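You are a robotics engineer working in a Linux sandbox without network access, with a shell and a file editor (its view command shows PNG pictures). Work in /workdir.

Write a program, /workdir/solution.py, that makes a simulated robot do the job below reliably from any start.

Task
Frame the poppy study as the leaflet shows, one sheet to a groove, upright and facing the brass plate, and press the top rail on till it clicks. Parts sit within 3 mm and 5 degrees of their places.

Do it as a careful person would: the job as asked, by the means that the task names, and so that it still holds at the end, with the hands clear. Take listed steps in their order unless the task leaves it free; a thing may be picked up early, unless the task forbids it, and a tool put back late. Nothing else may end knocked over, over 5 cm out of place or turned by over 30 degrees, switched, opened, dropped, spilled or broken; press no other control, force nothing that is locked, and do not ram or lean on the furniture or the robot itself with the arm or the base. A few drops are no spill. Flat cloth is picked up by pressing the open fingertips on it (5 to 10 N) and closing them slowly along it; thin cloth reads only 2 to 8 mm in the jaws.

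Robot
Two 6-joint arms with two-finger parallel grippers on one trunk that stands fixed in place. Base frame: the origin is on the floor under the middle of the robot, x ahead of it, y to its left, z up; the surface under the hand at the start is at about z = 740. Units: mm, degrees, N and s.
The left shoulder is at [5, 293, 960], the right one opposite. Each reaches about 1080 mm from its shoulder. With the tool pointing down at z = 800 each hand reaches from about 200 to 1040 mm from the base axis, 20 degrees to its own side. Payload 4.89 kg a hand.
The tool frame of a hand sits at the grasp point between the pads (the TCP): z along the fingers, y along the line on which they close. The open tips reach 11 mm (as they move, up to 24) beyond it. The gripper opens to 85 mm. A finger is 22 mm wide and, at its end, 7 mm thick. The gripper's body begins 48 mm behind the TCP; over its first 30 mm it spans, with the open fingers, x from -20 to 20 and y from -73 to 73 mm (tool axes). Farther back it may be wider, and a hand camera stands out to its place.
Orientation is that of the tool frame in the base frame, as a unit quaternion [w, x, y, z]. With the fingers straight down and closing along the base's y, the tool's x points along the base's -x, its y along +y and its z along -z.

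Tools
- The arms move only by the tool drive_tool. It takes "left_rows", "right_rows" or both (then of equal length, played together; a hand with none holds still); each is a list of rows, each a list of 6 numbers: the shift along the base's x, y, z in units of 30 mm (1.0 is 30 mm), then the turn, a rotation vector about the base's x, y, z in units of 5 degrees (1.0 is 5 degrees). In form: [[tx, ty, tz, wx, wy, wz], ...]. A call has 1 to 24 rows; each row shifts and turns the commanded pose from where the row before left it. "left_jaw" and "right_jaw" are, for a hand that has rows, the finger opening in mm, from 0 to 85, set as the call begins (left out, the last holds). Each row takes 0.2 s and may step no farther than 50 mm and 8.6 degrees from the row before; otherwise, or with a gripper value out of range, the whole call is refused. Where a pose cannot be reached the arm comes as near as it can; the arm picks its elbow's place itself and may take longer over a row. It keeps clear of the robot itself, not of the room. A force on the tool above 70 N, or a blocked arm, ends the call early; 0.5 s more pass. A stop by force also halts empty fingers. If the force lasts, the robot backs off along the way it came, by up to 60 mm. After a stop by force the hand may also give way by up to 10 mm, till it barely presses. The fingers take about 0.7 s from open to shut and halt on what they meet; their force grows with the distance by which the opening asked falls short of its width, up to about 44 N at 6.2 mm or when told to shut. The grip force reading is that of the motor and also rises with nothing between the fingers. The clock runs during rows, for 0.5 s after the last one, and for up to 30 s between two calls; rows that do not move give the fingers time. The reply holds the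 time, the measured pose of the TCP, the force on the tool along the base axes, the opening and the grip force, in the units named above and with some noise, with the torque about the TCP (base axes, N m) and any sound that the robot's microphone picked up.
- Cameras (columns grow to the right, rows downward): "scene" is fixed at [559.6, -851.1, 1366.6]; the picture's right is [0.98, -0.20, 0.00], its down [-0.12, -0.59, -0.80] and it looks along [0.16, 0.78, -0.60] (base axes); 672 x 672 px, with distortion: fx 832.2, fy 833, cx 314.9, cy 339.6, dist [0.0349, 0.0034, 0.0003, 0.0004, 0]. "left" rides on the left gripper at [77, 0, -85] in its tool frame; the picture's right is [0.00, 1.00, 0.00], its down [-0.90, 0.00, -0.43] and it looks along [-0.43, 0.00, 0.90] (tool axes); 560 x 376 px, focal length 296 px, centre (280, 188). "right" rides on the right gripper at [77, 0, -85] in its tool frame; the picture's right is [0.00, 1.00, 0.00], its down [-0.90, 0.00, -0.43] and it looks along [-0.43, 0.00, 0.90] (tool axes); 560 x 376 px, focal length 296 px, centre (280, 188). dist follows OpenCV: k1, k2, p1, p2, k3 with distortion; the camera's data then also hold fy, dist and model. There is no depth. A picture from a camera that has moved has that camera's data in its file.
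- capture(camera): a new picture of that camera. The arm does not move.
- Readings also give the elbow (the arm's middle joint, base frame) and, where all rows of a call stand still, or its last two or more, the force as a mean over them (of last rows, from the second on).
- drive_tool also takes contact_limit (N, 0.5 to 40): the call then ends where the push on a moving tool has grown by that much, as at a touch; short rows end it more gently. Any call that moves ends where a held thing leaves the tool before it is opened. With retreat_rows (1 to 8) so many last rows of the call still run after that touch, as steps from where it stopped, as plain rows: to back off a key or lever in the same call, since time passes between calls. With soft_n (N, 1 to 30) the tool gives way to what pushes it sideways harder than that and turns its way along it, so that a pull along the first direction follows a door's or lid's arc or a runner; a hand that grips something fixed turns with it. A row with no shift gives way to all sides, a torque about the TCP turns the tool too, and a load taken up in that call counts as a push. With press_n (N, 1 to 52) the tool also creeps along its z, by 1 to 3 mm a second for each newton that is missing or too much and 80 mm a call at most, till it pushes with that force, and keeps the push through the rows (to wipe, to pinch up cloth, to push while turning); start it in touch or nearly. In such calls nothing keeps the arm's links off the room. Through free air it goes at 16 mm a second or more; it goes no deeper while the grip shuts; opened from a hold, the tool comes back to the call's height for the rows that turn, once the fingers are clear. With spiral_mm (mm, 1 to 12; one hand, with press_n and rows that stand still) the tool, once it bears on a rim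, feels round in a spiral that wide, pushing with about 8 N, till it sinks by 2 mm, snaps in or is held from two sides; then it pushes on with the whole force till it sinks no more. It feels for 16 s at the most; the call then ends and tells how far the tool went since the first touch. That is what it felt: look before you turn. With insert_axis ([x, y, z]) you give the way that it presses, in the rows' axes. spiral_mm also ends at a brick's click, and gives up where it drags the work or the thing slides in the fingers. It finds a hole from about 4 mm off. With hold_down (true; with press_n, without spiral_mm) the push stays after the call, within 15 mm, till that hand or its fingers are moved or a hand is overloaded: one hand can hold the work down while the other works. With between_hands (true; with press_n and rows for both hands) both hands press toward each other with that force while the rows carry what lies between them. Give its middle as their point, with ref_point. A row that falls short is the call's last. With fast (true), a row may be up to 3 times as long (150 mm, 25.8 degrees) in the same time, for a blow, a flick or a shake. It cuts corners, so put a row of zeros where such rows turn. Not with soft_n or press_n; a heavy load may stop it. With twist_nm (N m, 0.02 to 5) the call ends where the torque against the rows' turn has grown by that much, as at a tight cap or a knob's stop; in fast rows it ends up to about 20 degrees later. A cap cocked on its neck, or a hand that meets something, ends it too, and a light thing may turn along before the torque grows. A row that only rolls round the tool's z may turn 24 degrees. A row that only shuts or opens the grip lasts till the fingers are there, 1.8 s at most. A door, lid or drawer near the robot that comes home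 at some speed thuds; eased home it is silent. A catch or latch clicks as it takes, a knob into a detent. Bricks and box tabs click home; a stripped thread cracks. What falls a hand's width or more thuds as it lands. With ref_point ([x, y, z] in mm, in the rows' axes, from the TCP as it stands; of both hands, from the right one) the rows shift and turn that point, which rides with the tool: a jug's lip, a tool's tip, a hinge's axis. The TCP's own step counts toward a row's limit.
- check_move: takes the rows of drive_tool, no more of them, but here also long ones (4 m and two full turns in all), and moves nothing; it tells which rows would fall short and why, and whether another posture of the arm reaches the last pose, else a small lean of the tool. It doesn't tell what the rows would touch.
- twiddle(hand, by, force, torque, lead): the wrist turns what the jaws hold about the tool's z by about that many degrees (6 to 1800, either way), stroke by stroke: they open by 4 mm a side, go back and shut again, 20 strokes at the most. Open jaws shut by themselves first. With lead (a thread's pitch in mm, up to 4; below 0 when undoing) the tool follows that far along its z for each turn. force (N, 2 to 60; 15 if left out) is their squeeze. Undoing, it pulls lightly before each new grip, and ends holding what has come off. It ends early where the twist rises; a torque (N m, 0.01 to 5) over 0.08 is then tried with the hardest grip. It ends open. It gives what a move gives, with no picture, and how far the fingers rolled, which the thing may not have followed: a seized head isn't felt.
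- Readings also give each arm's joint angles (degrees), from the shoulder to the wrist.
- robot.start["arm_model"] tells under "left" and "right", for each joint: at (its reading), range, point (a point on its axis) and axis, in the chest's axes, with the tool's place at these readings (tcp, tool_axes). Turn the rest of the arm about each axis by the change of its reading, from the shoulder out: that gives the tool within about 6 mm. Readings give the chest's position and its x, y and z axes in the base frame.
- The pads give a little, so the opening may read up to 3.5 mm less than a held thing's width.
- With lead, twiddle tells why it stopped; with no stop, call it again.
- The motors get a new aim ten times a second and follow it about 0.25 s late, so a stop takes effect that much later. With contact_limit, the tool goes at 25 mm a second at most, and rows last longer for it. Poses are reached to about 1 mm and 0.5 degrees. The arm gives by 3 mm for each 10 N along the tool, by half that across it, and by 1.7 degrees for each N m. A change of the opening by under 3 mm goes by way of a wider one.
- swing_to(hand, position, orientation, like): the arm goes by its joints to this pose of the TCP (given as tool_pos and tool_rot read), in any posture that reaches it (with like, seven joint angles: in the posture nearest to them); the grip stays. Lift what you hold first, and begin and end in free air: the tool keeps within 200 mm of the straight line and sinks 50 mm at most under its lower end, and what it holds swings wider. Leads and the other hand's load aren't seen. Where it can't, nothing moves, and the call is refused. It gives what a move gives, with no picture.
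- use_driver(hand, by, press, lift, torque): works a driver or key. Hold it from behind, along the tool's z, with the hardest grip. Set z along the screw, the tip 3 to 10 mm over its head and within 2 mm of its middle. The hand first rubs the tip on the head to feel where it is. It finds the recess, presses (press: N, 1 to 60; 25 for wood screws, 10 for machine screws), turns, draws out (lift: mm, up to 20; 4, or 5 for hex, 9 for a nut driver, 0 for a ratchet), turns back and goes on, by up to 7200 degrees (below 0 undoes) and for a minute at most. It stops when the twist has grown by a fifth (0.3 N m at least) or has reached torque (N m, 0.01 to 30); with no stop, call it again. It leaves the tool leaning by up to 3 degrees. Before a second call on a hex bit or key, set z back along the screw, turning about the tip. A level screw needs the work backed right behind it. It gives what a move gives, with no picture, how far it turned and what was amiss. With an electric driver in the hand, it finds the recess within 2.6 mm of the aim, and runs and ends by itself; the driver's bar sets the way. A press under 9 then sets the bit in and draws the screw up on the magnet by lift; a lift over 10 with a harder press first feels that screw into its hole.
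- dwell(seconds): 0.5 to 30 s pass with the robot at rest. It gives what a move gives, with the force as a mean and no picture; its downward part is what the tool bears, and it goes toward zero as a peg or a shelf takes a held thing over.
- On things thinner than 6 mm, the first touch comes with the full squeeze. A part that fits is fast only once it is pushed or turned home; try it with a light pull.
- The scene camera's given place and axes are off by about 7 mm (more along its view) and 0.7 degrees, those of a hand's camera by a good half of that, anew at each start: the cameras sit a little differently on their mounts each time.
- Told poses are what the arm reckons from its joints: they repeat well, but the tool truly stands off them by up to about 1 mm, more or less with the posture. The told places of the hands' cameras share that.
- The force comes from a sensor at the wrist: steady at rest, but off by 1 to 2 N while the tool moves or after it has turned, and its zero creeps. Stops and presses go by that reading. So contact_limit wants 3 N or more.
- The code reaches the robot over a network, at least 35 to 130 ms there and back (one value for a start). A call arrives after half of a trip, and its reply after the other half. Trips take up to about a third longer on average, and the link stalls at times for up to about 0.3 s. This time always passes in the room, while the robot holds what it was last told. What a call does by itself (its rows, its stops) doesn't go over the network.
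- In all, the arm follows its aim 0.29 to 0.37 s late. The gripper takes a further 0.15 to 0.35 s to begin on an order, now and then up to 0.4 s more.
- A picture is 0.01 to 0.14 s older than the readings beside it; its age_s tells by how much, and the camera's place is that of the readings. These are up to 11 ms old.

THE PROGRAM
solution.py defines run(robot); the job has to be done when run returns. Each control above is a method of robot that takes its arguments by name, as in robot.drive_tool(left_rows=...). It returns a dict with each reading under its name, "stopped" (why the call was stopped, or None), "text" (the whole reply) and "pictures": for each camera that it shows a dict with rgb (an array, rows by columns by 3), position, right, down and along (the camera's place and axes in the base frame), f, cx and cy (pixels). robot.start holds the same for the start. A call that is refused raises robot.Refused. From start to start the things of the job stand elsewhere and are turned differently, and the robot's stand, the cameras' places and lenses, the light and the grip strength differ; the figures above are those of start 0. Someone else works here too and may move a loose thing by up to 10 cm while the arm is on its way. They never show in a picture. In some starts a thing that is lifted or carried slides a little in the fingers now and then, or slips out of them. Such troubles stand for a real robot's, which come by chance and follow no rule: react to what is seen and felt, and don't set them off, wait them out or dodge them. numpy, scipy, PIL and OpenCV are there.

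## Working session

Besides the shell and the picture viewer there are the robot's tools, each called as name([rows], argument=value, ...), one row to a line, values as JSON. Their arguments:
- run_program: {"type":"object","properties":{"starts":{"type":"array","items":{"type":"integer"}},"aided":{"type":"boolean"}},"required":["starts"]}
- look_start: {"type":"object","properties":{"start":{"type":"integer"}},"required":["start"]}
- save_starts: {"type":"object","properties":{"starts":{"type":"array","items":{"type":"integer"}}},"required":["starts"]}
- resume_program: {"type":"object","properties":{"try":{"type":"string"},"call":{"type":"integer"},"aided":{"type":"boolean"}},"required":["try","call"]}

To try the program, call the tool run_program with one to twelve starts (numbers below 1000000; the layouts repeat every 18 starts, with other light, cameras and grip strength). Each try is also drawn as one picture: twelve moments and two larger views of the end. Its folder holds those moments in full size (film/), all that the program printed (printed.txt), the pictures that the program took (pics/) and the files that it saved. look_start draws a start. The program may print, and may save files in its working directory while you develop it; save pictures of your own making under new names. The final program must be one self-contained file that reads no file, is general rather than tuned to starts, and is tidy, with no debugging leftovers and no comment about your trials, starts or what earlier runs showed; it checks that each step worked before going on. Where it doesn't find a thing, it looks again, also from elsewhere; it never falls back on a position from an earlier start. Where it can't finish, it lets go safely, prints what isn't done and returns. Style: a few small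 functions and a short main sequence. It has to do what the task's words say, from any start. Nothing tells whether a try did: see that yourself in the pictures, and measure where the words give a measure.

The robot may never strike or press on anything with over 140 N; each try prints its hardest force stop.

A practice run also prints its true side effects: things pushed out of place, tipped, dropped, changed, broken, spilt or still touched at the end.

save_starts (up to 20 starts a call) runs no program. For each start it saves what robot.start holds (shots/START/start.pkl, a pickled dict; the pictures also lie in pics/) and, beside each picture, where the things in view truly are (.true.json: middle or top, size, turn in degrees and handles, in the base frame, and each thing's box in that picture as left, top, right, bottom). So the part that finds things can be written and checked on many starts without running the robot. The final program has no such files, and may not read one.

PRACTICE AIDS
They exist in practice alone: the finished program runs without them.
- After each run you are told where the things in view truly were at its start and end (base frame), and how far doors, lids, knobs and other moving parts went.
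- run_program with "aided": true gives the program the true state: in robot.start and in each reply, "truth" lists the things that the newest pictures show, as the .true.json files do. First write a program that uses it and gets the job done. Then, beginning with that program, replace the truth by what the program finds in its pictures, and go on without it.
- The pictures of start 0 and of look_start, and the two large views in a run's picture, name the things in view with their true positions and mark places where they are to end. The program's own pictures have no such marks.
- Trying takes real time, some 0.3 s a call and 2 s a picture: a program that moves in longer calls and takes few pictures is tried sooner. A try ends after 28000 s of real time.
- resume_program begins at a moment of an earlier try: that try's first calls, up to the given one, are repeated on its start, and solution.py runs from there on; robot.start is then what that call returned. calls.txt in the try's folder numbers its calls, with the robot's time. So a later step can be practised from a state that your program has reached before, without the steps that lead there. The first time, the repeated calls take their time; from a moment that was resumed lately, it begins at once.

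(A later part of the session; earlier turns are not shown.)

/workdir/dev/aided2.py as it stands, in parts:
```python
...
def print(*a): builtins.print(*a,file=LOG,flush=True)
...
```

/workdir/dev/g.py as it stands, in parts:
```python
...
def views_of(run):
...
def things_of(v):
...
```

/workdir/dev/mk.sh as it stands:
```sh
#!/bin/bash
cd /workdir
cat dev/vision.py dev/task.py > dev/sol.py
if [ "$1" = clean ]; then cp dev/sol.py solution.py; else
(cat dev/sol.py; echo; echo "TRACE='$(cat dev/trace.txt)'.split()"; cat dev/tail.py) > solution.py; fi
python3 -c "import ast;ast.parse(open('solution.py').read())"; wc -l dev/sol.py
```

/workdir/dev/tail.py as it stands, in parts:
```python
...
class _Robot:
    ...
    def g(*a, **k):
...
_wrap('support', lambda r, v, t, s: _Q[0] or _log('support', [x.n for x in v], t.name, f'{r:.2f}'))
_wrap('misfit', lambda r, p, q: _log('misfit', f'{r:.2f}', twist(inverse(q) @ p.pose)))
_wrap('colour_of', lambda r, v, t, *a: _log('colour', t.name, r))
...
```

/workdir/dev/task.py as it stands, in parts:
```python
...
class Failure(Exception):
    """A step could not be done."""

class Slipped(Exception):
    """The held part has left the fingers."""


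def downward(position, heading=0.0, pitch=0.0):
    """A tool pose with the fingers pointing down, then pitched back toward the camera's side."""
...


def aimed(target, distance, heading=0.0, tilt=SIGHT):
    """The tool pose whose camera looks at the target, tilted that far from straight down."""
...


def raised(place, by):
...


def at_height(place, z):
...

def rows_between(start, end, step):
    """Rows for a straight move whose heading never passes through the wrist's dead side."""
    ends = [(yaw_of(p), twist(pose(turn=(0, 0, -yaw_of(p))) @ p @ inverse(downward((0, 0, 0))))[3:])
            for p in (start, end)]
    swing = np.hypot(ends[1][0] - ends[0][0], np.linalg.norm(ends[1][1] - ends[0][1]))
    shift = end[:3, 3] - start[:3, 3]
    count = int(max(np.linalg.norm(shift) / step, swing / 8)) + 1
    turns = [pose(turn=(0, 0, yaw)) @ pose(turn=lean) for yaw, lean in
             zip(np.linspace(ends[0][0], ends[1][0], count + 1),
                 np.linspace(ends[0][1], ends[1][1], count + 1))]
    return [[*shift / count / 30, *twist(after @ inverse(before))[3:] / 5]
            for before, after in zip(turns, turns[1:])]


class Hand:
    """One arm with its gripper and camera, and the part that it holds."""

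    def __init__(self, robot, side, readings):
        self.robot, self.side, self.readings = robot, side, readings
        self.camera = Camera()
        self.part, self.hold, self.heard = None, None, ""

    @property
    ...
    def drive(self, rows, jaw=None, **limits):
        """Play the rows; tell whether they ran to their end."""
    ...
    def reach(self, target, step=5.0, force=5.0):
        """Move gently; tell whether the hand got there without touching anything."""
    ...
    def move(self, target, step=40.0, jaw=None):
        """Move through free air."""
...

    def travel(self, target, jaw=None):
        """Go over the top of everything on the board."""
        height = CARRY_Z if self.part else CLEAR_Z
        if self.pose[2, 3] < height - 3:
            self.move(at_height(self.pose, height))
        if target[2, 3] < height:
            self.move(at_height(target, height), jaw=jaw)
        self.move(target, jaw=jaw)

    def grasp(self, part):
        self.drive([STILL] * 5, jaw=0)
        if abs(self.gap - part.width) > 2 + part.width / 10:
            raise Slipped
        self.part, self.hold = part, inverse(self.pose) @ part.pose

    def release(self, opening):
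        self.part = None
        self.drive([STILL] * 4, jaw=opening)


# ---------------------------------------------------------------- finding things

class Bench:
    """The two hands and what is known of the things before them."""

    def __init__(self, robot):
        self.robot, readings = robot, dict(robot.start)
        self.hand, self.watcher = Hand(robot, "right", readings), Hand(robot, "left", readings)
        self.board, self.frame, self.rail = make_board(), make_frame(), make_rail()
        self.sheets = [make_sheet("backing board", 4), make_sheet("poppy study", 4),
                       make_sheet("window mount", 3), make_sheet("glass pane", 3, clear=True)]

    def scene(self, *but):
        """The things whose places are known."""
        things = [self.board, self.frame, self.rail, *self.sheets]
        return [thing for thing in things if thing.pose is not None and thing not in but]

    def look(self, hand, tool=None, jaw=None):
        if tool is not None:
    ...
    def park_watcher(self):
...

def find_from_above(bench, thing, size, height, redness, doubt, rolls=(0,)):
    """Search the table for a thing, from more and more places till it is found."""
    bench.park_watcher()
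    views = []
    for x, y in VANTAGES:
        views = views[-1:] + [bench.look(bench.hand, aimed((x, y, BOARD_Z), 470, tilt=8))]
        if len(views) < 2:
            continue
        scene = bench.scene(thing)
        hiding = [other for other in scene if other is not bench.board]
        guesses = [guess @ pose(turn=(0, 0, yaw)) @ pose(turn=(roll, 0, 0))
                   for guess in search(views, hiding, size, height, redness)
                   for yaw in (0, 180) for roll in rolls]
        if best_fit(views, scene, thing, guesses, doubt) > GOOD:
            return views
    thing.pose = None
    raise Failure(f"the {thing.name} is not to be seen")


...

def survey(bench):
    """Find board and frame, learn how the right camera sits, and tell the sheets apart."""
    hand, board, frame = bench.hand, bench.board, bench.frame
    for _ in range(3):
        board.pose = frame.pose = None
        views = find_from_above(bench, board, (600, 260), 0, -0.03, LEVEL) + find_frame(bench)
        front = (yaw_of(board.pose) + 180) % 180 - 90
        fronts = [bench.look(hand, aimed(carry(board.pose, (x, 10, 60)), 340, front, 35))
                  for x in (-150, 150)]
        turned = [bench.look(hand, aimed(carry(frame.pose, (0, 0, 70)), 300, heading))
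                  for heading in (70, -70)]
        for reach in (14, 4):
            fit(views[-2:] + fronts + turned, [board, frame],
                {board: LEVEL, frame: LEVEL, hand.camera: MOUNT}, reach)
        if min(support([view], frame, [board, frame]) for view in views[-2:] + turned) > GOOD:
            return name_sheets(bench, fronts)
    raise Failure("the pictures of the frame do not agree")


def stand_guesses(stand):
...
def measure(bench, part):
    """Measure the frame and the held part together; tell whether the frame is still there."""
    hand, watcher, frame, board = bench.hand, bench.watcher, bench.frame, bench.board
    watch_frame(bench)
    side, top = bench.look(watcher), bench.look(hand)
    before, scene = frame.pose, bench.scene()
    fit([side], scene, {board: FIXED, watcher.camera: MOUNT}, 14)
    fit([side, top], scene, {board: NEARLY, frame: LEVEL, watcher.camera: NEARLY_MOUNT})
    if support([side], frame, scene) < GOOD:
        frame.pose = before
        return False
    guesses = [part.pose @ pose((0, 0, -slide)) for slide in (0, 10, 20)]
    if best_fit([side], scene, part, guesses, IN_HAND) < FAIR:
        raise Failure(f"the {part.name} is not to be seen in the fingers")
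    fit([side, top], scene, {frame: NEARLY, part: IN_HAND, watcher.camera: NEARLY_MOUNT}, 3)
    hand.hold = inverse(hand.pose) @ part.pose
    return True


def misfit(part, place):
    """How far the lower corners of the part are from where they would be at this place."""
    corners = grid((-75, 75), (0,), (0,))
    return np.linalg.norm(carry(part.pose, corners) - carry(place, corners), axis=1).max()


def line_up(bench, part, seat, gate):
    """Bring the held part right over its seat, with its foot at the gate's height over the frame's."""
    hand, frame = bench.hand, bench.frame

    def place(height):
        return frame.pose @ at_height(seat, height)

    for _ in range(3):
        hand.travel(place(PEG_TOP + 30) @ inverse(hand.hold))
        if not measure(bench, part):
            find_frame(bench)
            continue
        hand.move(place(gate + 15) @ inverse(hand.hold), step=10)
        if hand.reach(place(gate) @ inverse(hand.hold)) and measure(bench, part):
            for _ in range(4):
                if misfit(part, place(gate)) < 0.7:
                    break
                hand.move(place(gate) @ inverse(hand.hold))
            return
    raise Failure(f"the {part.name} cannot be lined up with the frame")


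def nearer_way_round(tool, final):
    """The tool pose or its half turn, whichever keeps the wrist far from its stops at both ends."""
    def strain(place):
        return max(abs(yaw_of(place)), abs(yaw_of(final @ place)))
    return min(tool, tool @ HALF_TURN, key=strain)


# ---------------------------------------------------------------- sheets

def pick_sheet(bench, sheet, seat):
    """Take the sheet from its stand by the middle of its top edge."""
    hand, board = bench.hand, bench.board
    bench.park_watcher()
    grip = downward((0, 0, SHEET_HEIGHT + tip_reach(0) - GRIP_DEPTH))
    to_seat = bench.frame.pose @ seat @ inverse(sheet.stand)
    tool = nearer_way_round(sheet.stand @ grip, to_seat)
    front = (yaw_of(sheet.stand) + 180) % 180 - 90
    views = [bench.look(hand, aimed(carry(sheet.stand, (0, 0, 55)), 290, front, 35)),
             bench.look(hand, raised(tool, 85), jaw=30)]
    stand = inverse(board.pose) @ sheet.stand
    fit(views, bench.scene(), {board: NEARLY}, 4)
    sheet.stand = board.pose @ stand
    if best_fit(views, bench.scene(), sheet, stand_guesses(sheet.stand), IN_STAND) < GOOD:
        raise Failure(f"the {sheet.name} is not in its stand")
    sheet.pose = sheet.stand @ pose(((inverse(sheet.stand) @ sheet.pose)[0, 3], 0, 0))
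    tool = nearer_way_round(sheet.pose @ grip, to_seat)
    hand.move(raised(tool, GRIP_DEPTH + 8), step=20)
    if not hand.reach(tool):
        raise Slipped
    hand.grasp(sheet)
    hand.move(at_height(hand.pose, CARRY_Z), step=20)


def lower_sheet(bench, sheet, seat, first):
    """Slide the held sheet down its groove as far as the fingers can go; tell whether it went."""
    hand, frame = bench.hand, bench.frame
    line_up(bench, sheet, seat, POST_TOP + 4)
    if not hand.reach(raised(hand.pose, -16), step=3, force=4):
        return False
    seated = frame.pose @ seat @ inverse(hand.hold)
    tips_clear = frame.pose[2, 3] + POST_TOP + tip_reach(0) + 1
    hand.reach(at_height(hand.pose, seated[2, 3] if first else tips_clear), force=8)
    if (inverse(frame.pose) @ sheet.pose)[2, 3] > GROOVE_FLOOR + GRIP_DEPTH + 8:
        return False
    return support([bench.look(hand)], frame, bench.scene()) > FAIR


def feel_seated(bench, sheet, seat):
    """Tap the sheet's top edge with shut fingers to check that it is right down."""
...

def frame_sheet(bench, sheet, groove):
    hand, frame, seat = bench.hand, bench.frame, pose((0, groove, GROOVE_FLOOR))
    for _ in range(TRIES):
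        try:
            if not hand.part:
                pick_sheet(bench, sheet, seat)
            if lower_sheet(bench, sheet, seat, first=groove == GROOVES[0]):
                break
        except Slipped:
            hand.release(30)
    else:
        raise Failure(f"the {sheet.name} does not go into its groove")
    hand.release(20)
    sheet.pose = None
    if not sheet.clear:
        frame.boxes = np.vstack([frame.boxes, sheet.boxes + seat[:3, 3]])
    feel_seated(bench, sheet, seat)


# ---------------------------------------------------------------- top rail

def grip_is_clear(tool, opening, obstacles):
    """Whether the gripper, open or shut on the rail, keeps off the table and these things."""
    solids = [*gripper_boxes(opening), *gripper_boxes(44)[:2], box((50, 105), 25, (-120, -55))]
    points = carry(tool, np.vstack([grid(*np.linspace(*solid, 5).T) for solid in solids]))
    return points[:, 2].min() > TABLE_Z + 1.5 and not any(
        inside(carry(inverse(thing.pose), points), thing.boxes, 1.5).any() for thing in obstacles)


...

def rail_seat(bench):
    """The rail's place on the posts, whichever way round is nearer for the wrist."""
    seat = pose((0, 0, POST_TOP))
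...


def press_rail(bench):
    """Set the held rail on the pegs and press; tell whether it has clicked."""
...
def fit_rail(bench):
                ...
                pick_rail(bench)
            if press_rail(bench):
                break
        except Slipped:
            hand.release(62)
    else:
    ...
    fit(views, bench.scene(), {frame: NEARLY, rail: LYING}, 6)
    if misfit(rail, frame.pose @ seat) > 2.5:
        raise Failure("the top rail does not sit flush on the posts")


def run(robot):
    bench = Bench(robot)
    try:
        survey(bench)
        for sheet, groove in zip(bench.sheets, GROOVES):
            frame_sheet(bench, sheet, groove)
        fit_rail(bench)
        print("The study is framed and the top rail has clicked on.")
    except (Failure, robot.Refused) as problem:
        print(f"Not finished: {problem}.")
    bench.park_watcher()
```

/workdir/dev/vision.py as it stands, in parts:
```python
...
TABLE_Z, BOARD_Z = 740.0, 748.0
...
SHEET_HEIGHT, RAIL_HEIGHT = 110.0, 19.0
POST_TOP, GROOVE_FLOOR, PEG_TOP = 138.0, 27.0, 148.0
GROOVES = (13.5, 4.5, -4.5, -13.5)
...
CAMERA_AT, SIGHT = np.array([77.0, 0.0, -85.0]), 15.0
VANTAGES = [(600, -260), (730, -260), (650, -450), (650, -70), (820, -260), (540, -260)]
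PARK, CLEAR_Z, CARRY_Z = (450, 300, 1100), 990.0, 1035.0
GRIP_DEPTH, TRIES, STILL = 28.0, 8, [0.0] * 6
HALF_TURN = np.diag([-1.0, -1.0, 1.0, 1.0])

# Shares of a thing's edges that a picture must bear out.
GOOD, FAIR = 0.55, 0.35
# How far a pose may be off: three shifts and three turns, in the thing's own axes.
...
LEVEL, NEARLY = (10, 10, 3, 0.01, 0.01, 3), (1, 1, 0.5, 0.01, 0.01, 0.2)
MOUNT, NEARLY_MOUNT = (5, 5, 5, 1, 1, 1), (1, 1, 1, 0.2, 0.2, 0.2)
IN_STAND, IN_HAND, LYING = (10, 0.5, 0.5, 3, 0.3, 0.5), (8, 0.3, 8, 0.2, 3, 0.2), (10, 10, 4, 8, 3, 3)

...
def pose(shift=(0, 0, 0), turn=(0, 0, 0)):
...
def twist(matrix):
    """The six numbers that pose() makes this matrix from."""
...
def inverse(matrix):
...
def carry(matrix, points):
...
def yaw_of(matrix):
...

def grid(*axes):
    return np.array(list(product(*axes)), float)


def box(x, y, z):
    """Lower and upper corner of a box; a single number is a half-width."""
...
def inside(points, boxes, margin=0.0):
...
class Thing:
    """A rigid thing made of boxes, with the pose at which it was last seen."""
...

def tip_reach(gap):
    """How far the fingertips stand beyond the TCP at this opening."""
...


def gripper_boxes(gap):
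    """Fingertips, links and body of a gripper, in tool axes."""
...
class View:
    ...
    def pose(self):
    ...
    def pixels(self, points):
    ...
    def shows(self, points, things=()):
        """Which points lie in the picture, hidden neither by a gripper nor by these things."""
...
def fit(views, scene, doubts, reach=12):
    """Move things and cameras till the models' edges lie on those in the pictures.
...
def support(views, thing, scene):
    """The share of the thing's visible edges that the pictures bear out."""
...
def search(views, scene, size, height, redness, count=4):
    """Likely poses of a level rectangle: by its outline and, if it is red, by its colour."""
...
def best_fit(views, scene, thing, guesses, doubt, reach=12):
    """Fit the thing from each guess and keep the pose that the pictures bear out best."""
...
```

```bash
cd /workdir && cp dev/task.py dev/task_v1.py && python3 - <<'EOF'
s=open('dev/vision.py').read()
s=s.replace("VANTAGES = [(600, -260), (730, -260), (650, -450), (650, -70), (820, -260), (540, -260)]",
"WORK_AREA, VANTAGES = (665, -260), [(-65, 0), (65, 0), (-15, -190), (-15, 190), (155, 0), (-125, 0)]")
s=s.replace("GOOD, FAIR = 0.55, 0.35","GOOD, FAIR = 0.6, 0.35")
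s=s.replace('''IN_STAND, IN_HAND, LYING = (10, 0.5, 0.5, 3, 0.3, 0.5), (8, 0.3, 8, 0.2, 3, 0.2), (10, 10, 4, 8, 3, 3)''',
'''IN_STAND, IN_HAND = (10, 0.5, 0.5, 3, 0.3, 0.5), (8, 0.3, 8, 0.2, 3, 0.2)
LYING, FALLEN, ACROSS = (10, 10, 4, 8, 3, 3), (10, 5, 10, 8, 3, 4), (0.01, 10, 0.01, 0.01, 0.01, 3)''')
s=s.replace('''def tip_reach(gap):''','''def make_table_edge():
    return Thing("table's edge", [box(500, (0, 100), (-20, 0))], 8.0,
                 [box(510, (1, 101), 21), box(510, 1, (-21, -1))])


def tip_reach(gap):''')
s=s.replace('''def grid(*axes):''','''def about(point, turn):
    """A turn about this point."""
    return pose(point, turn) @ pose(np.negative(point))


def grid(*axes):''')
open('dev/vision.py','w').write(s)

t=open('dev/task.py').read()
def swap(a,b,new):
    global t
    i=t.index(a); j=t.index(b,i) if b else len(t)
    t=t[:i]+new+t[j:]
t=t.replace('''class Slipped(Exception):
    """The held part has left the fingers."""''','''class Missed(Exception):
    """The part has left the fingers, or is not where they expected it."""''').replace('Slipped','Missed')
swap('def rows_between','class Hand','''def heading_and_lean(tool):
    """The tool's turn about the vertical, then its lean from straight down as a rotation vector."""
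    turn = tool @ inverse(downward((0, 0, 0)))
    heading = np.degrees(np.arctan2(turn[1, 0] - turn[0, 1], turn[0, 0] + turn[1, 1]))
    return np.r_[heading, twist(pose(turn=(0, 0, -heading)) @ turn)[3:]]


def rows_between(start, end, step):
    """Rows for a straight move whose heading never passes through the wrist's dead side."""
    first, last = heading_and_lean(start), heading_and_lean(end)
    shift = end[:3, 3] - start[:3, 3]
    count = int(max(np.linalg.norm(shift) / step, np.linalg.norm(last - first) / min(step, 8))) + 1
    turns = [pose(turn=(0, 0, angles[0])) @ pose(turn=angles[1:])
             for angles in np.linspace(first, last, count + 1)]
    return [[*shift / count / 30, *twist(after @ inverse(before))[3:] / 5]
            for before, after in zip(turns, turns[1:])]


''')
t=t.replace('''        self.part, self.hold, self.heard = None, None, ""''','''        self.part, self.hold, self.taken_from, self.heard = None, None, None, ""''')
swap('    def travel','# ---------------------------------------------------------------- finding','''    def travel(self, target, jaw=None):
        """Go over the top of everything on the board."""
        height = CARRY_Z if self.part else CLEAR_Z
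        if self.pose[2, 3] < height - 8:
            self.move(at_height(self.pose, height))
        if target[2, 3] < height - 8:
            self.move(at_height(target, height), jaw=jaw)
        self.move(target, jaw=jaw)

    def grasp(self, part):
        self.drive([STILL] * 5, jaw=0)
        if abs(self.gap - part.width) > 2 + part.width / 10:
            raise Missed
        self.part, self.hold, self.taken_from = part, inverse(self.pose) @ part.pose, part.pose

    def release(self):
        self.part = None
        self.drive([STILL] * 4, jaw=min(self.gap + 18, 62))

    def slide(self, tool, motion):
        """Press both fingertips on a lying thing and draw it along by this motion."""
        self.travel(raised(tool, 20), jaw=SLIDING_GAP)
        if not self.reach(raised(tool, -12), force=3):
            self.drive([STILL] * 3, press_n=5)
            self.drive(rows_between(self.pose, motion @ self.pose, 4), press_n=5)
        self.move(raised(self.pose, 30))

    def withdraw(self):
        """Put a part that is still held back where it came from, and rise."""
        if self.part:
            place = self.taken_from @ inverse(self.hold)
            self.travel(raised(place, 35))
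            self.reach(place)
            self.release()
        self.move(at_height(self.pose, CARRY_Z))


''')
swap('def find_from_above','def survey','''def find_from_above(bench, thing, size, height, redness, doubt, lies):
    """Search for a thing, from more and more places till it is found.

    lies are the poses that it may have against the middle of its outline.
    """
    bench.park_watcher()
    middle, views = WORK_AREA if thing.pose is None else thing.pose[:2, 3], []
    for x, y in np.clip(np.add(VANTAGES, middle), (540, -700), (820, -30)):
        views = views[-1:] + [bench.look(bench.hand, aimed((x, y, BOARD_Z), 470, tilt=8))]
        if len(views) < 2:
            continue
        scene = bench.scene(thing)
        hiding = [other for other in scene if other is not bench.board]
        guesses = [place @ lie for place in search(views, hiding, size, height, redness) for lie in lies]
        if best_fit(views, scene, thing, guesses, doubt) > GOOD:
            return views
    thing.pose = None
    raise Failure(f"the {thing.name} is not to be seen")


def find_frame(bench):
    return find_from_above(bench, bench.frame, (210, 100), 14, 0.23, LEVEL, EITHER_WAY)


''')
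t=t.replace("(600, 260), 0, -0.03, LEVEL) + find_frame(bench)","(600, 260), 0, -0.03, LEVEL, EITHER_WAY)\n        views += find_frame(bench)")
swap('def nearer_way_round','def lower_sheet','''# ---------------------------------------------------------------- sheets

def sheet_grip(*places):
    """The grip on a sheet's top edge, whichever way round suits the wrist at these places."""
    grip = downward((0, 0, SHEET_HEIGHT + tip_reach(0) - GRIP_DEPTH))
    return min(grip, grip @ HALF_TURN, key=lambda g: max(abs(yaw_of(p @ g)) for p in places))


def pick_from_stand(bench, sheet, seat):
    """Take the sheet from its stand; tell whether it was there."""
    hand, board = bench.hand, bench.board
    bench.park_watcher()
    grip = sheet_grip(sheet.stand, bench.frame.pose @ seat)
    front = (yaw_of(sheet.stand) + 180) % 180 - 90
    views = [bench.look(hand, aimed(carry(sheet.stand, (0, 0, 55)), 290, front, 35), jaw=30),
             bench.look(hand, raised(sheet.stand @ grip, 85))]
    stand = inverse(board.pose) @ sheet.stand
    fit(views, bench.scene(), {board: NEARLY}, 4)
    sheet.stand = board.pose @ stand
    found = best_fit(views, bench.scene(), sheet, stand_guesses(sheet.stand), IN_STAND) > GOOD
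    sheet.pose = sheet.stand @ pose((found * (inverse(sheet.stand) @ sheet.pose)[0, 3], 0, 0))
    if found:
        hand.move(raised(sheet.pose @ grip, GRIP_DEPTH + 8), step=20)
        if not hand.reach(sheet.pose @ grip):
            raise Missed
        hand.grasp(sheet)
    return found


def find_fallen(bench, sheet):
    """Find the sheet where it lies; its foot is the edge nearest to where the foot last was."""
    before, middle = sheet.pose, (0, 0, SHEET_HEIGHT / 2)
    lies = [pose((0, 0, z), (90 + slope, 0, 0)) @ pose(np.negative(middle))
            for z, slope in ((-6, 0), (10, -14), (10, 14), (22, 0), (38, -19), (38, 19))]
    views = find_from_above(bench, sheet, (150, SHEET_HEIGHT), 10, None, FALLEN, lies)
    ways = [sheet.pose @ about(middle, turn) for turn in np.vstack([np.zeros(3), 180 * np.eye(3)])]
    sheet.pose = min(ways, key=lambda way: misfit(way, before))
    return views


def find_table_edge(bench, sheet):
    """A pose on the table's front edge, with y pointing inward."""
    edge, board = make_table_edge(), bench.board
    views = [bench.look(bench.hand, aimed((x, np.clip(sheet.pose[1, 3], -700, 0), TABLE_Z), 400, tilt=8))
             for x in (560, 600)]
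    guesses = [at_height(board.pose @ pose((0, -y, 0), (0, 0, yaw)), TABLE_Z)
               for y in range(150, 260, 15) for yaw in (-4, 0, 4)]
    if best_fit(views, bench.scene(), edge, guesses, ACROSS) < GOOD:
        raise Failure("the table's edge is not to be seen")
    return edge.pose


def way_to_edge(bench, sheet, edge):
    """The next motion that brings a lying sheet to overhang the table with its top edge, if any.

    It goes out past the board's end, turns there and comes forward.
    """
    middle = carry(sheet.pose, (0, 0, SHEET_HEIGHT / 2))
    out, back = carry(inverse(bench.board.pose), middle)[0], carry(inverse(edge), middle)[1]
    top = (inverse(edge) @ sheet.pose)[:2, 2]
    turn = -np.degrees(np.arctan2(top[0], -top[1]))
    outward, inward = bench.board.pose[:3, 0] * np.sign(out), edge[:3, 1]
    if abs(out) < 325:
        return pose(outward * (350 - abs(out)))
    if abs(turn) > 15 or abs(out) < 380:
        shift = outward * (400 - abs(out)) + inward * (110 - back)
        return pose(shift) @ about(middle, (0, 0, np.clip(turn, -65, 65)))
    if abs(turn) > 6 or abs(back - 22) > 5:
        return pose(inward * (22 - back)) @ about(middle, (0, 0, turn))
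    return None


def pick_fallen(bench, sheet, seat):
    """Slide a fallen sheet to the table's edge, raise its top edge on one finger and grip it."""
    hand = bench.hand
    find_fallen(bench, sheet)
    edge = find_table_edge(bench, sheet)
    for _ in range(TRIES):
        if (motion := way_to_edge(bench, sheet, edge)) is None:
            break
        middle = carry(sheet.pose, (0, 0, SHEET_HEIGHT / 2)) + (0, 0, 2 + tip_reach(SLIDING_GAP))
        heading = (np.degrees(np.arctan2(sheet.pose[1, 0], sheet.pose[0, 0])) + 180) % 180 - 90
        hand.slide(downward(middle, heading), motion)
        sheet.pose = motion @ sheet.pose
        find_fallen(bench, sheet)
    else:
        raise Failure(f"the fallen {sheet.name} cannot be slid to the table's edge")
    face_up, grip = np.sign(-sheet.pose[2, 1]), sheet_grip(bench.frame.pose @ seat)
    tilted = sheet.pose @ pose(turn=(SCOOP * face_up, 0, 0))
    top = carry(sheet.pose, (0, 0, SHEET_HEIGHT))
    under = pose(top - carry(tilted, (0, 20 * face_up, SHEET_HEIGHT))) @ tilted @ grip
    hand.travel(pose(-35 * edge[:3, 1]) @ under, jaw=52)
    if not hand.reach(under) or not hand.reach(tilted @ grip):
        raise Missed
    sheet.pose = tilted
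    hand.grasp(sheet)


''')
t=t.replace('''def misfit(part, place):
    """How far the lower corners of the part are from where they would be at this place."""
    corners = grid((-75, 75), (0,), (0,))
    return np.linalg.norm(carry(part.pose, corners) - carry(place, corners), axis=1).max()''','''def misfit(one, other):
    """How far apart a part's lower corners are at these two poses."""
    corners = grid((-75, 75), (0,), (0,))
    return np.linalg.norm(carry(one, corners) - carry(other, corners), axis=1).max()''')
t=t.replace("misfit(part, place(gate))","misfit(part.pose, place(gate))").replace("misfit(rail, frame","misfit(rail.pose, frame")
t=t.replace('''    guesses = [part.pose @ pose((0, 0, -slide)) for slide in (0, 10, 20)]''','''    guesses = [part.pose @ pose(slide) for slide in grid((0, -25, 25), (0,), (0, -10, -20))]''')
swap('def frame_sheet','# ---------------------------------------------------------------- top rail','''def frame_sheet(bench, sheet, groove):
    hand, frame, seat = bench.hand, bench.frame, pose((0, groove, GROOVE_FLOOR))
    for _ in range(TRIES):
        try:
            if not hand.part:
                if not pick_from_stand(bench, sheet, seat):
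                    pick_fallen(bench, sheet, seat)
                hand.move(at_height(hand.pose, CARRY_Z), step=20)
            if lower_sheet(bench, sheet, seat, first=groove == GROOVES[0]):
                break
            find_frame(bench)
        except Missed:
            hand.release()
    else:
        raise Failure(f"the {sheet.name} does not go into its groove")
    hand.release()
    sheet.pose = None
    if not sheet.clear:
        frame.boxes = np.vstack([frame.boxes, sheet.boxes + seat[:3, 3]])
    feel_seated(bench, sheet, seat)


''')
swap('def grip_is_clear','def rail_seat','''def is_clear(place, boxes, obstacles, margin=1.5):
    """Whether these boxes, at this pose, keep off the obstacles."""
    points = carry(place, np.vstack([grid(*np.linspace(*solid, 7).T) for solid in boxes]))
    return points[:, 2].min() > TABLE_Z + margin and not any(
        inside(carry(inverse(thing.pose), points), thing.boxes, margin).any() for thing in obstacles)


def plan_rail_grip(bench, place, span=60):
    """The deepest, most central grip across the rail that has room, and the opening for it."""
    options = product((62, 54), range(-span, span + 1, 5), np.arange(1.5, 10), (0, 180))
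    for opening, along, height, heading in sorted(
            options, key=lambda o: abs(o[1]) / 8 + o[2] - o[0] / 8):
        tool = place @ downward((along, 0, height + tip_reach(44)), heading)
        solids = [*gripper_boxes(opening), *gripper_boxes(44)[:2], CAMERA_BOX]
        if abs(yaw_of(tool)) < 115 and is_clear(tool, solids, bench.scene(bench.rail)):
            return tool, opening
    return None


def make_room(bench):
    """Draw the rail the shortest free way to where the fingers have room beside it."""
    rail, others = bench.rail, bench.scene(bench.rail)
    body, around = [box(97, 21, (5, RAIL_HEIGHT))], [box(20, 85, (8, 100))]
    shifts = sorted(grid(range(-80, 81, 10), range(-80, 81, 10), (0,)), key=np.linalg.norm)
    for shift, heading in product(shifts, (90, -90)):
        tool = rail.pose @ downward((0, 0, RAIL_HEIGHT + tip_reach(SLIDING_GAP)), heading)
        way = [pose(shift * share) for share in np.linspace(0, 1, 6)]
        if (abs(yaw_of(tool)) < 140 and is_clear(way[-1] @ rail.pose, [box(20, 45, (5, 30)), box(20, 85, (70, 160))], others)
                and all(is_clear(step @ rail.pose, body, others, 0) for step in way)
                and all(is_clear(step @ tool, [*gripper_boxes(SLIDING_GAP), CAMERA_BOX], others)
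                        for step in way)):
            return bench.hand.slide(tool, way[-1])
    raise Failure("there is no room for the fingers beside the top rail")


def pick_rail(bench):
    hand, rail = bench.hand, bench.rail
    find_frame(bench)
    lies = [pose(turn=(roll, 0, 0)) for roll in (0, -12, 12)]
    find_from_above(bench, rail, (196, 44), RAIL_HEIGHT - 2, 0.23, LYING, lies)
    middle, heading = carry(rail.pose, (0, 0, RAIL_HEIGHT)), (yaw_of(rail.pose) + 90) % 180 - 90
    views = [bench.look(hand, aimed(middle, 270, heading / 2, 30), jaw=62),
             bench.look(hand, downward((*middle[:2], BOARD_Z + PEG_TOP + 35), heading))]
    fit(views, bench.scene(), {bench.board: NEARLY, rail: LYING}, 8)
    if support(views, rail, bench.scene()) < GOOD:
        raise Missed
    if not (plan := plan_rail_grip(bench, rail.pose)):
        make_room(bench)
        raise Missed
    tool, opening = plan
    above = tool @ pose((0, 0, -45))
    hand.move(at_height(above, hand.pose[2, 3]), jaw=opening)
    hand.move(above, step=20)
    if support([bench.look(hand)], rail, bench.scene()) < FAIR or not hand.reach(tool):
        raise Missed
    hand.grasp(rail)
    hand.move(raised(hand.pose, 170), step=20)


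''')
t=t.replace("hand.release(62)","hand.release()")
t=t.replace('''            if press_rail(bench):
                break
''','''            if press_rail(bench):
                break
            find_frame(bench)
''')
swap('def run(',None,'''def run(robot):
    bench = Bench(robot)
    left = [part.name for part in (*bench.sheets, bench.rail)]
    try:
        survey(bench)
        for sheet, groove in zip(bench.sheets, GROOVES):
            frame_sheet(bench, sheet, groove)
            left.remove(sheet.name)
        fit_rail(bench)
        print("The study is framed and the top rail has clicked on.")
    except (Failure, robot.Refused) as problem:
        print(f"Stopped: {problem}. Not fitted: {', '.join(left)}.")
    for last_step in (bench.hand.withdraw, bench.park_watcher):
        try:
            last_step()
        except (Failure, Missed, robot.Refused):
            print("A hand could not be withdrawn.")
''')
open('dev/task.py','w').write(t)
s=open('dev/vision.py').read()
s=s.replace('''HALF_TURN = np.diag([-1.0, -1.0, 1.0, 1.0])
''','''SLIDING_GAP, SCOOP = 40.0, 40.0
CAMERA_BOX = np.array([(50, -25, -120), (105, 25, -55)])
HALF_TURN = np.diag([-1.0, -1.0, 1.0, 1.0])
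EITHER_WAY = [np.eye(4), HALF_TURN]
''')
open('dev/vision.py','w').write(s)
d=open('dev/tail.py').read()
d=d.replace("twist(inverse(q) @ p.pose)","twist(inverse(q) @ p)")
open('dev/tail.py','w').write(d)
EOF
echo "survey find_from_above name_sheets measure line_up pick_from_stand pick_fallen find_fallen find_table_edge make_room lower_sheet feel_seated frame_sheet pick_rail press_rail fit_rail" > dev/trace.txt; dev/mk.sh; python3 -m pyflakes dev/sol.py 2>&1 | head
```

```text
920 dev/sol.py
python3.13: No module named pyflakes
```

run_program(starts=[21,18,35], aided=true)

```text
start 21: the program ran to its end; ended at 305 s after 179 calls; force stops 0; side effects: none; picture: runs/011_start21/film.png
truly, at the start (base frame, mm): box frame middle [722.0, -250.0, 822.0], turned -90.0 degrees; glass pane middle [637.0, -45.0, 803.0], turned -90.0 degrees; window mount middle [751.0, -455.0, 803.0], turned -90.0 degrees; poppy study middle [637.0, -455.0, 803.0], turned -90.0 degrees; backing board middle [747.0, -45.0, 803.0], turned -90.0 degrees; top rail middle [585.0, -265.0, 757.0], turned -61.0 degrees; framing board middle [682.0, -250.0, 753.0], turned -90.0 degrees
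truly, at the end (base frame, mm): box frame middle [722.0, -250.0, 822.0], turned -90.0 degrees; glass pane middle [709.0, -250.0, 830.0], turned -90.0 degrees; window mount middle [718.0, -249.0, 830.0], turned -90.0 degrees; poppy study middle [726.0, -249.0, 830.0], turned -90.0 degrees; top rail middle [722.0, -250.0, 896.0], turned -90.0 degrees; framing board middle [682.0, -250.0, 753.0], turned -90.0 degrees; frame leaflet middle [972.0, -361.0, 873.0], turned -91.0 degrees
The study is framed and the top rail has clicked on.

start 18: the program ran to its end; ended at 304 s after 194 calls; force stops 0; side effects: none; picture: runs/011_start18/film.png
truly, at the start (base frame, mm): box frame middle [722.0, -228.0, 822.0], turned -89.0 degrees; glass pane middle [634.0, -24.0, 803.0], turned -89.0 degrees; window mount middle [753.0, -433.0, 803.0], turned -89.0 degrees; poppy study middle [640.0, -434.0, 803.0], turned -89.0 degrees; backing board middle [744.0, -23.0, 803.0], turned -89.0 degrees; top rail middle [602.0, -230.0, 757.0], turned -89.0 degrees; framing board middle [682.0, -229.0, 753.0], turned -89.0 degrees; yellow painting shirt middle [671.0, 385.0, 764.0], its own corners (two of the hem, then the upper outer ends) [[647.0, 412.0, 741.0], [634.0, 364.0, 742.0], [696.0, 294.0, 741.0], [576.0, 463.0, 743.0]], the middle of its top edge [674.0, 426.0, 741.0], 25% lying open
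truly, at the end (base frame, mm): box frame middle [722.0, -228.0, 822.0], turned -89.0 degrees; glass pane middle [707.0, -228.0, 830.0], turned -89.0 degrees; window mount middle [717.0, -229.0, 830.0], turned -89.0 degrees; poppy study middle [726.0, -229.0, 830.0], turned -89.0 degrees; top rail middle [722.0, -228.0, 896.0], turned -89.0 degrees; framing board middle [682.0, -229.0, 753.0], turned -89.0 degrees; frame leaflet middle [987.0, -190.0, 873.0], turned -85.0 degrees; yellow painting shirt middle [671.0, 385.0, 764.0], its own corners (two of the hem, then the upper outer ends) [[647.0, 412.0, 741.0], [634.0, 364.0, 742.0], [696.0, 294.0, 741.0], [576.0, 463.0, 743.0]], the middle of its top edge [674.0, 426.0, 741.0], 25% lying open
The study is framed and the top rail has clicked on.

start 35: the program ran to its end; ended at 631 s after 392 calls; force stops 0; side effects: none; picture: runs/011_start35/film.png
truly, at the start (base frame, mm): box frame middle [706.0, -384.0, 822.0], turned -15.0 degrees; glass pane middle [632.0, -151.0, 803.0], turned -88.0 degrees; window mount middle [758.0, -557.0, 803.0], turned -88.0 degrees; poppy study middle [645.0, -561.0, 803.0], turned -88.0 degrees; backing board middle [742.0, -147.0, 803.0], turned -88.0 degrees; top rail middle [537.0, -436.0, 755.0], turned 84.0 degrees; framing board middle [683.0, -354.0, 753.0], turned -88.0 degrees
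truly, at the end (base frame, mm): box frame middle [707.0, -385.0, 822.0], turned -15.0 degrees; glass pane middle [703.0, -397.0, 830.0], turned -15.0 degrees; window mount middle [706.0, -389.0, 830.0], turned -15.0 degrees; poppy study middle [709.0, -380.0, 830.0], turned -15.0 degrees; backing board middle [710.0, -371.0, 830.0], turned -15.0 degrees; top rail middle [693.0, -446.0, 770.0], turned 164.0 degrees; orange duster middle [849.0, -889.0, 755.0], its own corners [[868.0, -863.0, 741.0], [879.0, -947.0, 741.0], [809.0, -840.0, 741.0], [793.0, -778.0, 741.0]], 35% lying open; frame leaflet middle [953.0, -470.0, 873.0], turned -92.0 degrees; yellow painting shirt middle [671.0, 285.0, 764.0], its own corners (two of the hem, then the upper outer ends) [[647.0, 312.0, 741.0], [634.0, 264.0, 742.0], [696.0, 194.0, 741.0], [576.0, 363.0, 743.0]], the middle of its top edge [674.0, 326.0, 741.0], 25% lying open
Stopped: the right hand cannot get to [ 821. -700. 1120.]. Not fitted: top rail.
```

```bash
cd /workdir && grep -c '!!' runs/011*/log.txt; sed -n '/== fit_rail/,$p' runs/011_start35/log.txt | grep -v "view [0-9]" | cut -c1-190 | head -90
```

```text
runs/011_start18/log.txt:1
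runs/011_start21/log.txt:0
runs/011_start35/log.txt:5
== fit_rail
 == pick_rail
  == find_from_above box frame
   #154 263.0 l [450.0, 300.4, 1099.3] -0.1 F [-0.6, -0.3, -0.3] gap 85.1 0.0   
         * glass pane ([703.0, -397.0, 830.0], -15.0, 1, [775.0, 885.0])
   #155 264.4 r [701.8, -397.5, 989.9] -14.8 F [-0.2, 0.3, 0.2] gap 0.0 20.8   
         * glass pane ([703.0, -397.0, 830.0], -15.0, 0, [775.0, 885.0])
   #156 266.1 r [641.9, -384.0, 1119.4] 0.0 F [0.4, -0.1, 0.4] gap 0.0 21.0   
   #158 267.9 r [772.2, -383.7, 1119.4] -0.0 F [-0.1, 0.1, 0.7] gap 0.0 20.6   
   best_fit [40, 41] 8 0.87 box frame mid[ 706.6  -383.61  817.18] yaw -14.71 tilt[-0.  0.]
  == find_from_above top rail
   #160 271.2 r [600.9, -260.4, 1120.0] -0.0 F [0.0, 0.6, 0.1] gap 0.0 21.2   
   #162 273.2 r [730.5, -259.6, 1119.8] 0.0 F [0.0, -0.7, 0.3] gap 0.0 20.7   
   best_fit [42, 43] 12 0.94 top rail mid[ 537.23 -435.25  757.07] yaw -96.86 tilt[6.77 2.08]
  #164 277.1 r [507.6, -461.4, 989.7] 41.5 F [-0.9, -0.1, -0.1] gap 62.3 0.0 {'right_jaw': 62}  
  #165 278.4 r [506.9, -460.7, 937.9] 41.7 F [-1.0, 0.6, 0.0] gap 62.3 0.0 {'right_jaw': 62}  
  #167 279.8 r [507.2, -460.7, 990.8] 41.6 F [-1.0, -0.1, 0.5] gap 62.3 0.1   
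  #168 281.9 r [535.9, -435.3, 989.7] 83.2 F [-2.3, 0.2, 1.0] gap 62.3 0.1   
  #169 283.2 r [536.5, -435.7, 931.0] 83.2 F [-1.8, 1.1, 1.6] gap 62.3 0.2   
  fit [44, 45] framing board mid[ 683.77 -353.78  756.8 ] yaw -88.11 tilt[0. 0.] [0.89 0.75]
  fit [44, 45] top rail mid[ 537.28 -436.02  754.83] yaw -96.54 tilt[8.85 1.37] [0.72 0.84]
  support [44, 45] top rail 0.78
  #171 288.8 r [527.0, -436.0, 930.9] -96.6 F [2.0, -1.2, -0.5] gap 62.3 0.1 {'right_jaw': 62}  
  #172 290.9 r [527.8, -436.5, 812.8] -96.6 F [2.4, -1.1, -0.6] gap 62.3 0.0   
  support [46] top rail 0.99
  #174 293.7 r [535.6, -436.6, 767.9] -96.4 F [-0.5, -0.2, 0.3] gap 62.3 0.0 {'contact_limit': 5.0}  
  #175 296.0 r [535.5, -436.6, 767.4] -96.4 F [-0.4, -0.4, 0.7] gap 44.1 25.2 {'right_jaw': 0}  
        * top rail ([537.0, -436.0, 755.0], 84.0, 9, [740.0, 770.0])
  #176 297.9 r [535.1, -437.1, 865.1] -96.4 F [0.1, 0.0, -0.5] gap 0.0 21.1  STOP  the held thing left the tool; the commanded  
        * top rail ([538.0, -435.0, 755.0], 83.0, 9, [740.0, 770.0])
  !! pick_rail Missed()
 #177 299.8 r [534.6, -435.9, 866.7] -96.4 F [-0.6, 0.3, 0.2] gap 17.9 0.1 {'right_jaw': 18.0}  
 == pick_rail
  == find_from_above box frame
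   #178 301.5 r [534.3, -435.9, 990.7] -96.4 F [-0.1, 0.9, -0.4] gap 17.9 0.1   
   #179 305.0 r [642.7, -384.2, 1118.2] -0.1 F [-2.4, 1.9, 0.9] gap 17.9 0.1   
   #181 306.9 r [771.8, -384.3, 1120.6] -0.1 F [-2.8, 1.3, 1.1] gap 17.9 0.1   
   best_fit [47, 48] 8 0.84 box frame mid[ 706.41 -383.68  817.31] yaw -14.73 tilt[0. 0.]
  == find_from_above top rail
   #183 310.3 r [541.3, -436.4, 1119.1] -0.1 F [-2.5, 1.4, 1.7] gap 17.9 0.0   
   #185 311.7 r [603.5, -436.0, 1119.0] 0.5 F [-2.9, 1.0, 1.4] gap 17.9 0.2   
   best_fit [49, 50] 12 0.98 top rail mid[ 537.6  -434.93  754.53] yaw -96.84 tilt[4.39 0.7 ]
  #187 315.1 r [508.2, -460.5, 990.4] 41.5 F [-3.2, 1.3, 1.7] gap 62.3 0.1 {'right_jaw': 62}  
  #188 316.4 r [508.6, -460.3, 935.7] 41.5 F [-4.1, 1.1, 1.6] gap 62.3 0.0 {'right_jaw': 62}  
  #190 317.8 r [508.2, -460.2, 990.0] 41.5 F [-3.1, 1.4, 1.2] gap 62.3 0.0   
  #191 319.9 r [537.0, -435.5, 990.1] 83.4 F [-4.9, 1.6, 2.0] gap 62.3 0.0   
  #192 321.1 r [537.0, -435.1, 930.7] 83.4 F [-4.4, 1.6, 1.9] gap 62.3 0.1   
  fit [51, 52] framing board mid[ 683.64 -353.85  756.8 ] yaw -88.08 tilt[0. 0.] [0.86 0.88]
  fit [51, 52] top rail mid[ 538.97 -435.09  757.57] yaw -96.90 tilt[15.19  0.59] [0.85 0.67]
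  support [51, 52] top rail 0.76
  #194 326.8 r [523.0, -432.7, 931.2] -97.2 F [-0.1, 0.1, -0.3] gap 62.3 0.1 {'right_jaw': 62}  
  #195 328.9 r [523.2, -433.8, 814.0] -97.0 F [-0.1, -0.6, -0.1] gap 62.3 0.1   
  support [53] top rail 0.62
  #197 331.6 r [535.9, -434.5, 771.1] -96.6 F [0.2, -0.2, 0.0] gap 62.3 0.0 {'contact_limit': 5.0}  
  #198 333.7 r [535.8, -434.5, 771.2] -96.6 F [0.2, -0.3, 0.6] gap 45.2 26.0 {'right_jaw': 0}  
        * top rail ([540.0, -435.0, 755.0], 84.0, 9, [740.0, 770.0])
  #199 336.4 r [535.7, -435.0, 941.0] -96.6 F [0.2, -0.5, -1.9] gap 45.2 25.4   
        * top rail ([540.0, -436.0, 925.0], 84.0, 9, [910.0, 940.0])
 == press_rail
  == line_up top rail
   #200 337.9 r [535.6, -434.8, 1034.8] -96.6 F [-0.6, -0.4, -1.2] gap 45.2 25.8   
         * top rail ([540.0, -436.0, 1019.0], 84.0, 9, [1003.0, 1034.0])
   #201 341.0 r [706.2, -382.9, 1035.6] -14.7 F [-2.9, 1.4, 0.2] gap 45.2 25.3   
         * top rail ([707.0, -383.0, 1019.0], 165.0, 6, [1006.0, 1032.0])
   #202 342.5 r [706.5, -383.8, 948.9] -14.4 F [-1.5, 1.0, 0.9] gap 45.2 25.1   
         * top rail ([707.0, -384.0, 932.0], 166.0, 6, [919.0, 945.0])
   == measure top rail
    #203 346.4 l [719.7, -228.1, 1050.9] -95.0 F [-3.5, -1.7, -2.2] gap 85.1 0.0   
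          * top rail ([706.0, -383.0, 932.0], 166.0, 6, [919.0, 946.0])
          * top rail ([706.0, -383.0, 933.0], 166.0, 6, [920.0, 946.0])
          * top rail ([706.0, -383.0, 932.0], 166.0, 6, [919.0, 945.0])
    fit [54] framing board mid[ 683.64 -353.85  756.8 ] yaw -88.08 tilt[0. 0.] [0.81]
    fit [54] cam [ 3.64  3.52 -9.38  0.72  0.1   0.22]
    fit [54, 55] framing board mid[ 683.72 -353.92  756.89] yaw -88.12 tilt[0. 0.] [0.84 0.98]
    fit [54, 55] box frame mid[ 706.74 -385.2   817.63] yaw -14.66 tilt[-0.  0.] [0.93 0.  ]
    fit [54, 55] cam [ 3.53  3.75 -9.38  0.75  0.1   0.28]
    support [54] box frame 0.93
    best_fit [54] 9 0.73 top rail mid[ 682.57 -377.84  899.84] yaw -14.62 tilt[ 0.15 -0.02]
    fit [54, 55] box frame mid[ 706.8  -385.18  817.58] yaw -14.68 tilt[-0.  0.] [0.93 0.01]
    fit [54, 55] top rail mid[ 682.59 -377.82  899.82] yaw -14.62 tilt[ 0.14 -0.07] [0.71 0.  ]
    fit [54, 55] cam [ 3.42  4.02 -9.18  0.8   0.11  0.31]
   -> measure True
   #206 348.5 r [730.9, -390.7, 974.1] -14.4 F [-2.6, 0.9, -0.1] gap 45.2 25.8   
         * top rail ([731.0, -391.0, 957.0], 166.0, 6, [944.0, 970.0])
   #207 349.8 r [730.0, -390.2, 959.0] -14.4 F [0.1, 0.1, 0.0] gap 45.2 25.7 {'contact_limit': 5.0}  
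         * top rail ([730.0, -390.0, 942.0], 166.0, 6, [929.0, 956.0])
   == measure top rail
    fit [56] framing board mid[ 683.72 -353.92  756.89] yaw -88.12 tilt[0. 0.] [0.7]
    fit [56] cam [ 3.5   4.36 -9.35  0.75  0.02  0.34]
    fit [56, 57] framing board mid[ 683.65 -353.8   756.89] yaw -88.16 tilt[0. 0.] [0.7  0.94]
```

View /workdir/runs/011_start35/film.png

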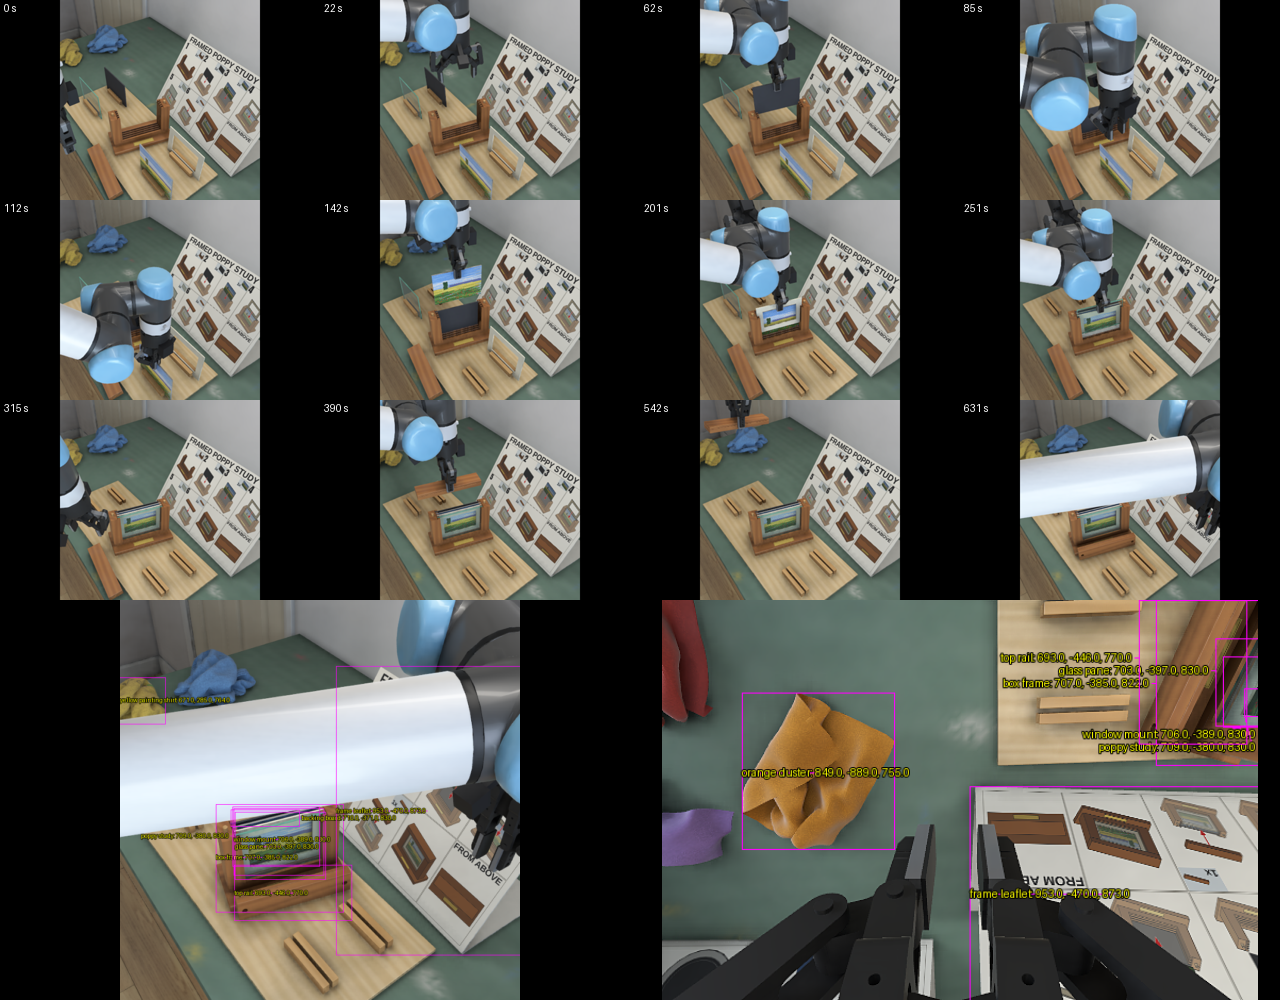

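```bash
cd /workdir && cat > dev/t2.py <<'EOF'
exec(open('/workdir/dev/g.py').read())
V=views_of('011_start35')
T=things_of(V[52]); r=T['top rail']
def crop(v,t,k=3,h=(130,90),ov=True):
    c=v.pixels(carry(t.pose,[(0,0,10)]))[0]; c=np.clip(c,h,(560-h[0],376-h[1])).astype(int)
    im=cv2.resize(v.d['pic']['rgb'],None,fx=k,fy=k,interpolation=cv2.INTER_CUBIC).copy()
    w=carry(t.pose,t.points); s=v.shows(w,[t])
    if ov:
      for p in v.pixels(w[s]): cv2.circle(im,(int(round((p[0]+.5)*k-.5)),int(round((p[1]+.5)*k-.5))),1,(255,0,255),-1)
    return im[(c[1]-h[1])*k:(c[1]+h[1])*k,(c[0]-h[0])*k:(c[0]+h[0])*k]
r2=things_of(V[55])['top rail']
h=(150,120)
im=np.vstack([np.hstack([crop(V[51],r,2,h),crop(V[52],r,2,h)]),np.hstack([crop(V[53],r,2,h),crop(V[54],r2,2,h)])])
cv2.imwrite('v/a.png',im[...,::-1])
EOF
python3 dev/t2.py; sed -n '/== fit_rail/,$p' runs/011_start35/log.txt | grep "STOP\|!!\|->\|heard\|press_n" | cut -c1-200 | tail -32
```

```text
  #269 436.4 r [695.0, -366.3, 925.4] -14.9 F [-2.5, 1.4, 14.7] gap 44.5 24.0 {'press_n': 18}  
  #270 438.2 r [696.3, -366.7, 911.4] -14.9 F [0.3, 2.5, 16.6] gap 44.1 23.4 {'press_n': 28}  
 -> press_rail False
   -> measure True
   -> measure True
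  #296 478.0 r [693.9, -364.2, 939.0] -14.7 F [-0.1, 0.1, -0.3] gap 44.1 23.4 {'press_n': 10}  
  #297 479.9 r [694.9, -364.2, 921.1] -14.6 F [-3.5, 2.3, 15.8] gap 44.5 23.8 {'press_n': 18}  
  #298 481.8 r [695.8, -364.5, 907.4] -14.6 F [0.3, 2.2, 17.1] gap 43.7 23.0 {'press_n': 28}  
 -> press_rail False
   -> measure True
   -> measure True
  #324 521.4 r [673.6, -367.8, 982.9] -14.2 F [0.1, 0.2, -0.4] gap 44.1 23.4 {'press_n': 10}  
  #325 523.2 r [675.5, -367.8, 949.9] -14.2 F [0.1, 1.0, -0.7] gap 44.1 23.3 {'press_n': 18}  
  #326 525.1 r [676.6, -368.5, 915.8] -14.2 F [0.3, 0.3, -0.2] gap 44.1 23.1 {'press_n': 28}  
 -> press_rail False
   -> measure True
   -> measure True
  #349 561.4 r [646.4, -360.3, 1019.6] -14.6 F [-0.1, 0.7, 0.2] gap 44.1 23.7 {'press_n': 10}  
  #350 563.2 r [648.2, -361.3, 995.5] -14.6 F [-0.2, 0.9, 0.0] gap 44.1 23.3 {'press_n': 18}  
  #351 565.1 r [650.4, -361.2, 965.0] -14.6 F [-0.1, 0.4, -0.3] gap 44.1 23.8 {'press_n': 28}  
 -> press_rail False
   -> measure True
   -> measure True
  #375 602.4 r [617.0, -354.6, 1057.2] -14.5 F [0.4, 0.9, -0.4] gap 44.1 23.9 {'press_n': 10}  
  #376 604.3 r [619.4, -354.7, 1028.6] -14.5 F [0.4, 0.2, -0.7] gap 44.1 24.4 {'press_n': 18}  
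  #377 606.2 r [621.8, -354.7, 993.0] -14.5 F [0.2, 0.3, -0.5] gap 44.1 24.1 {'press_n': 28}  
 -> press_rail False
  #386 622.5 r [692.3, -331.4, 1118.0] -0.1 F [0.3, -2.0, -0.7] gap 0.0 14.2  STOP  the held thing left the tool; the commanded  ['heard: thud']
  !! find_from_above Missed()
   !! find_from_above Failure('the right hand cannot get to [ 821. -700. 1120.]')
  !! pick_rail Failure('the right hand cannot get to [ 821. -700. 1120.]')
 !! fit_rail Failure('the right hand cannot get to [ 821. -700. 1120.]')
```

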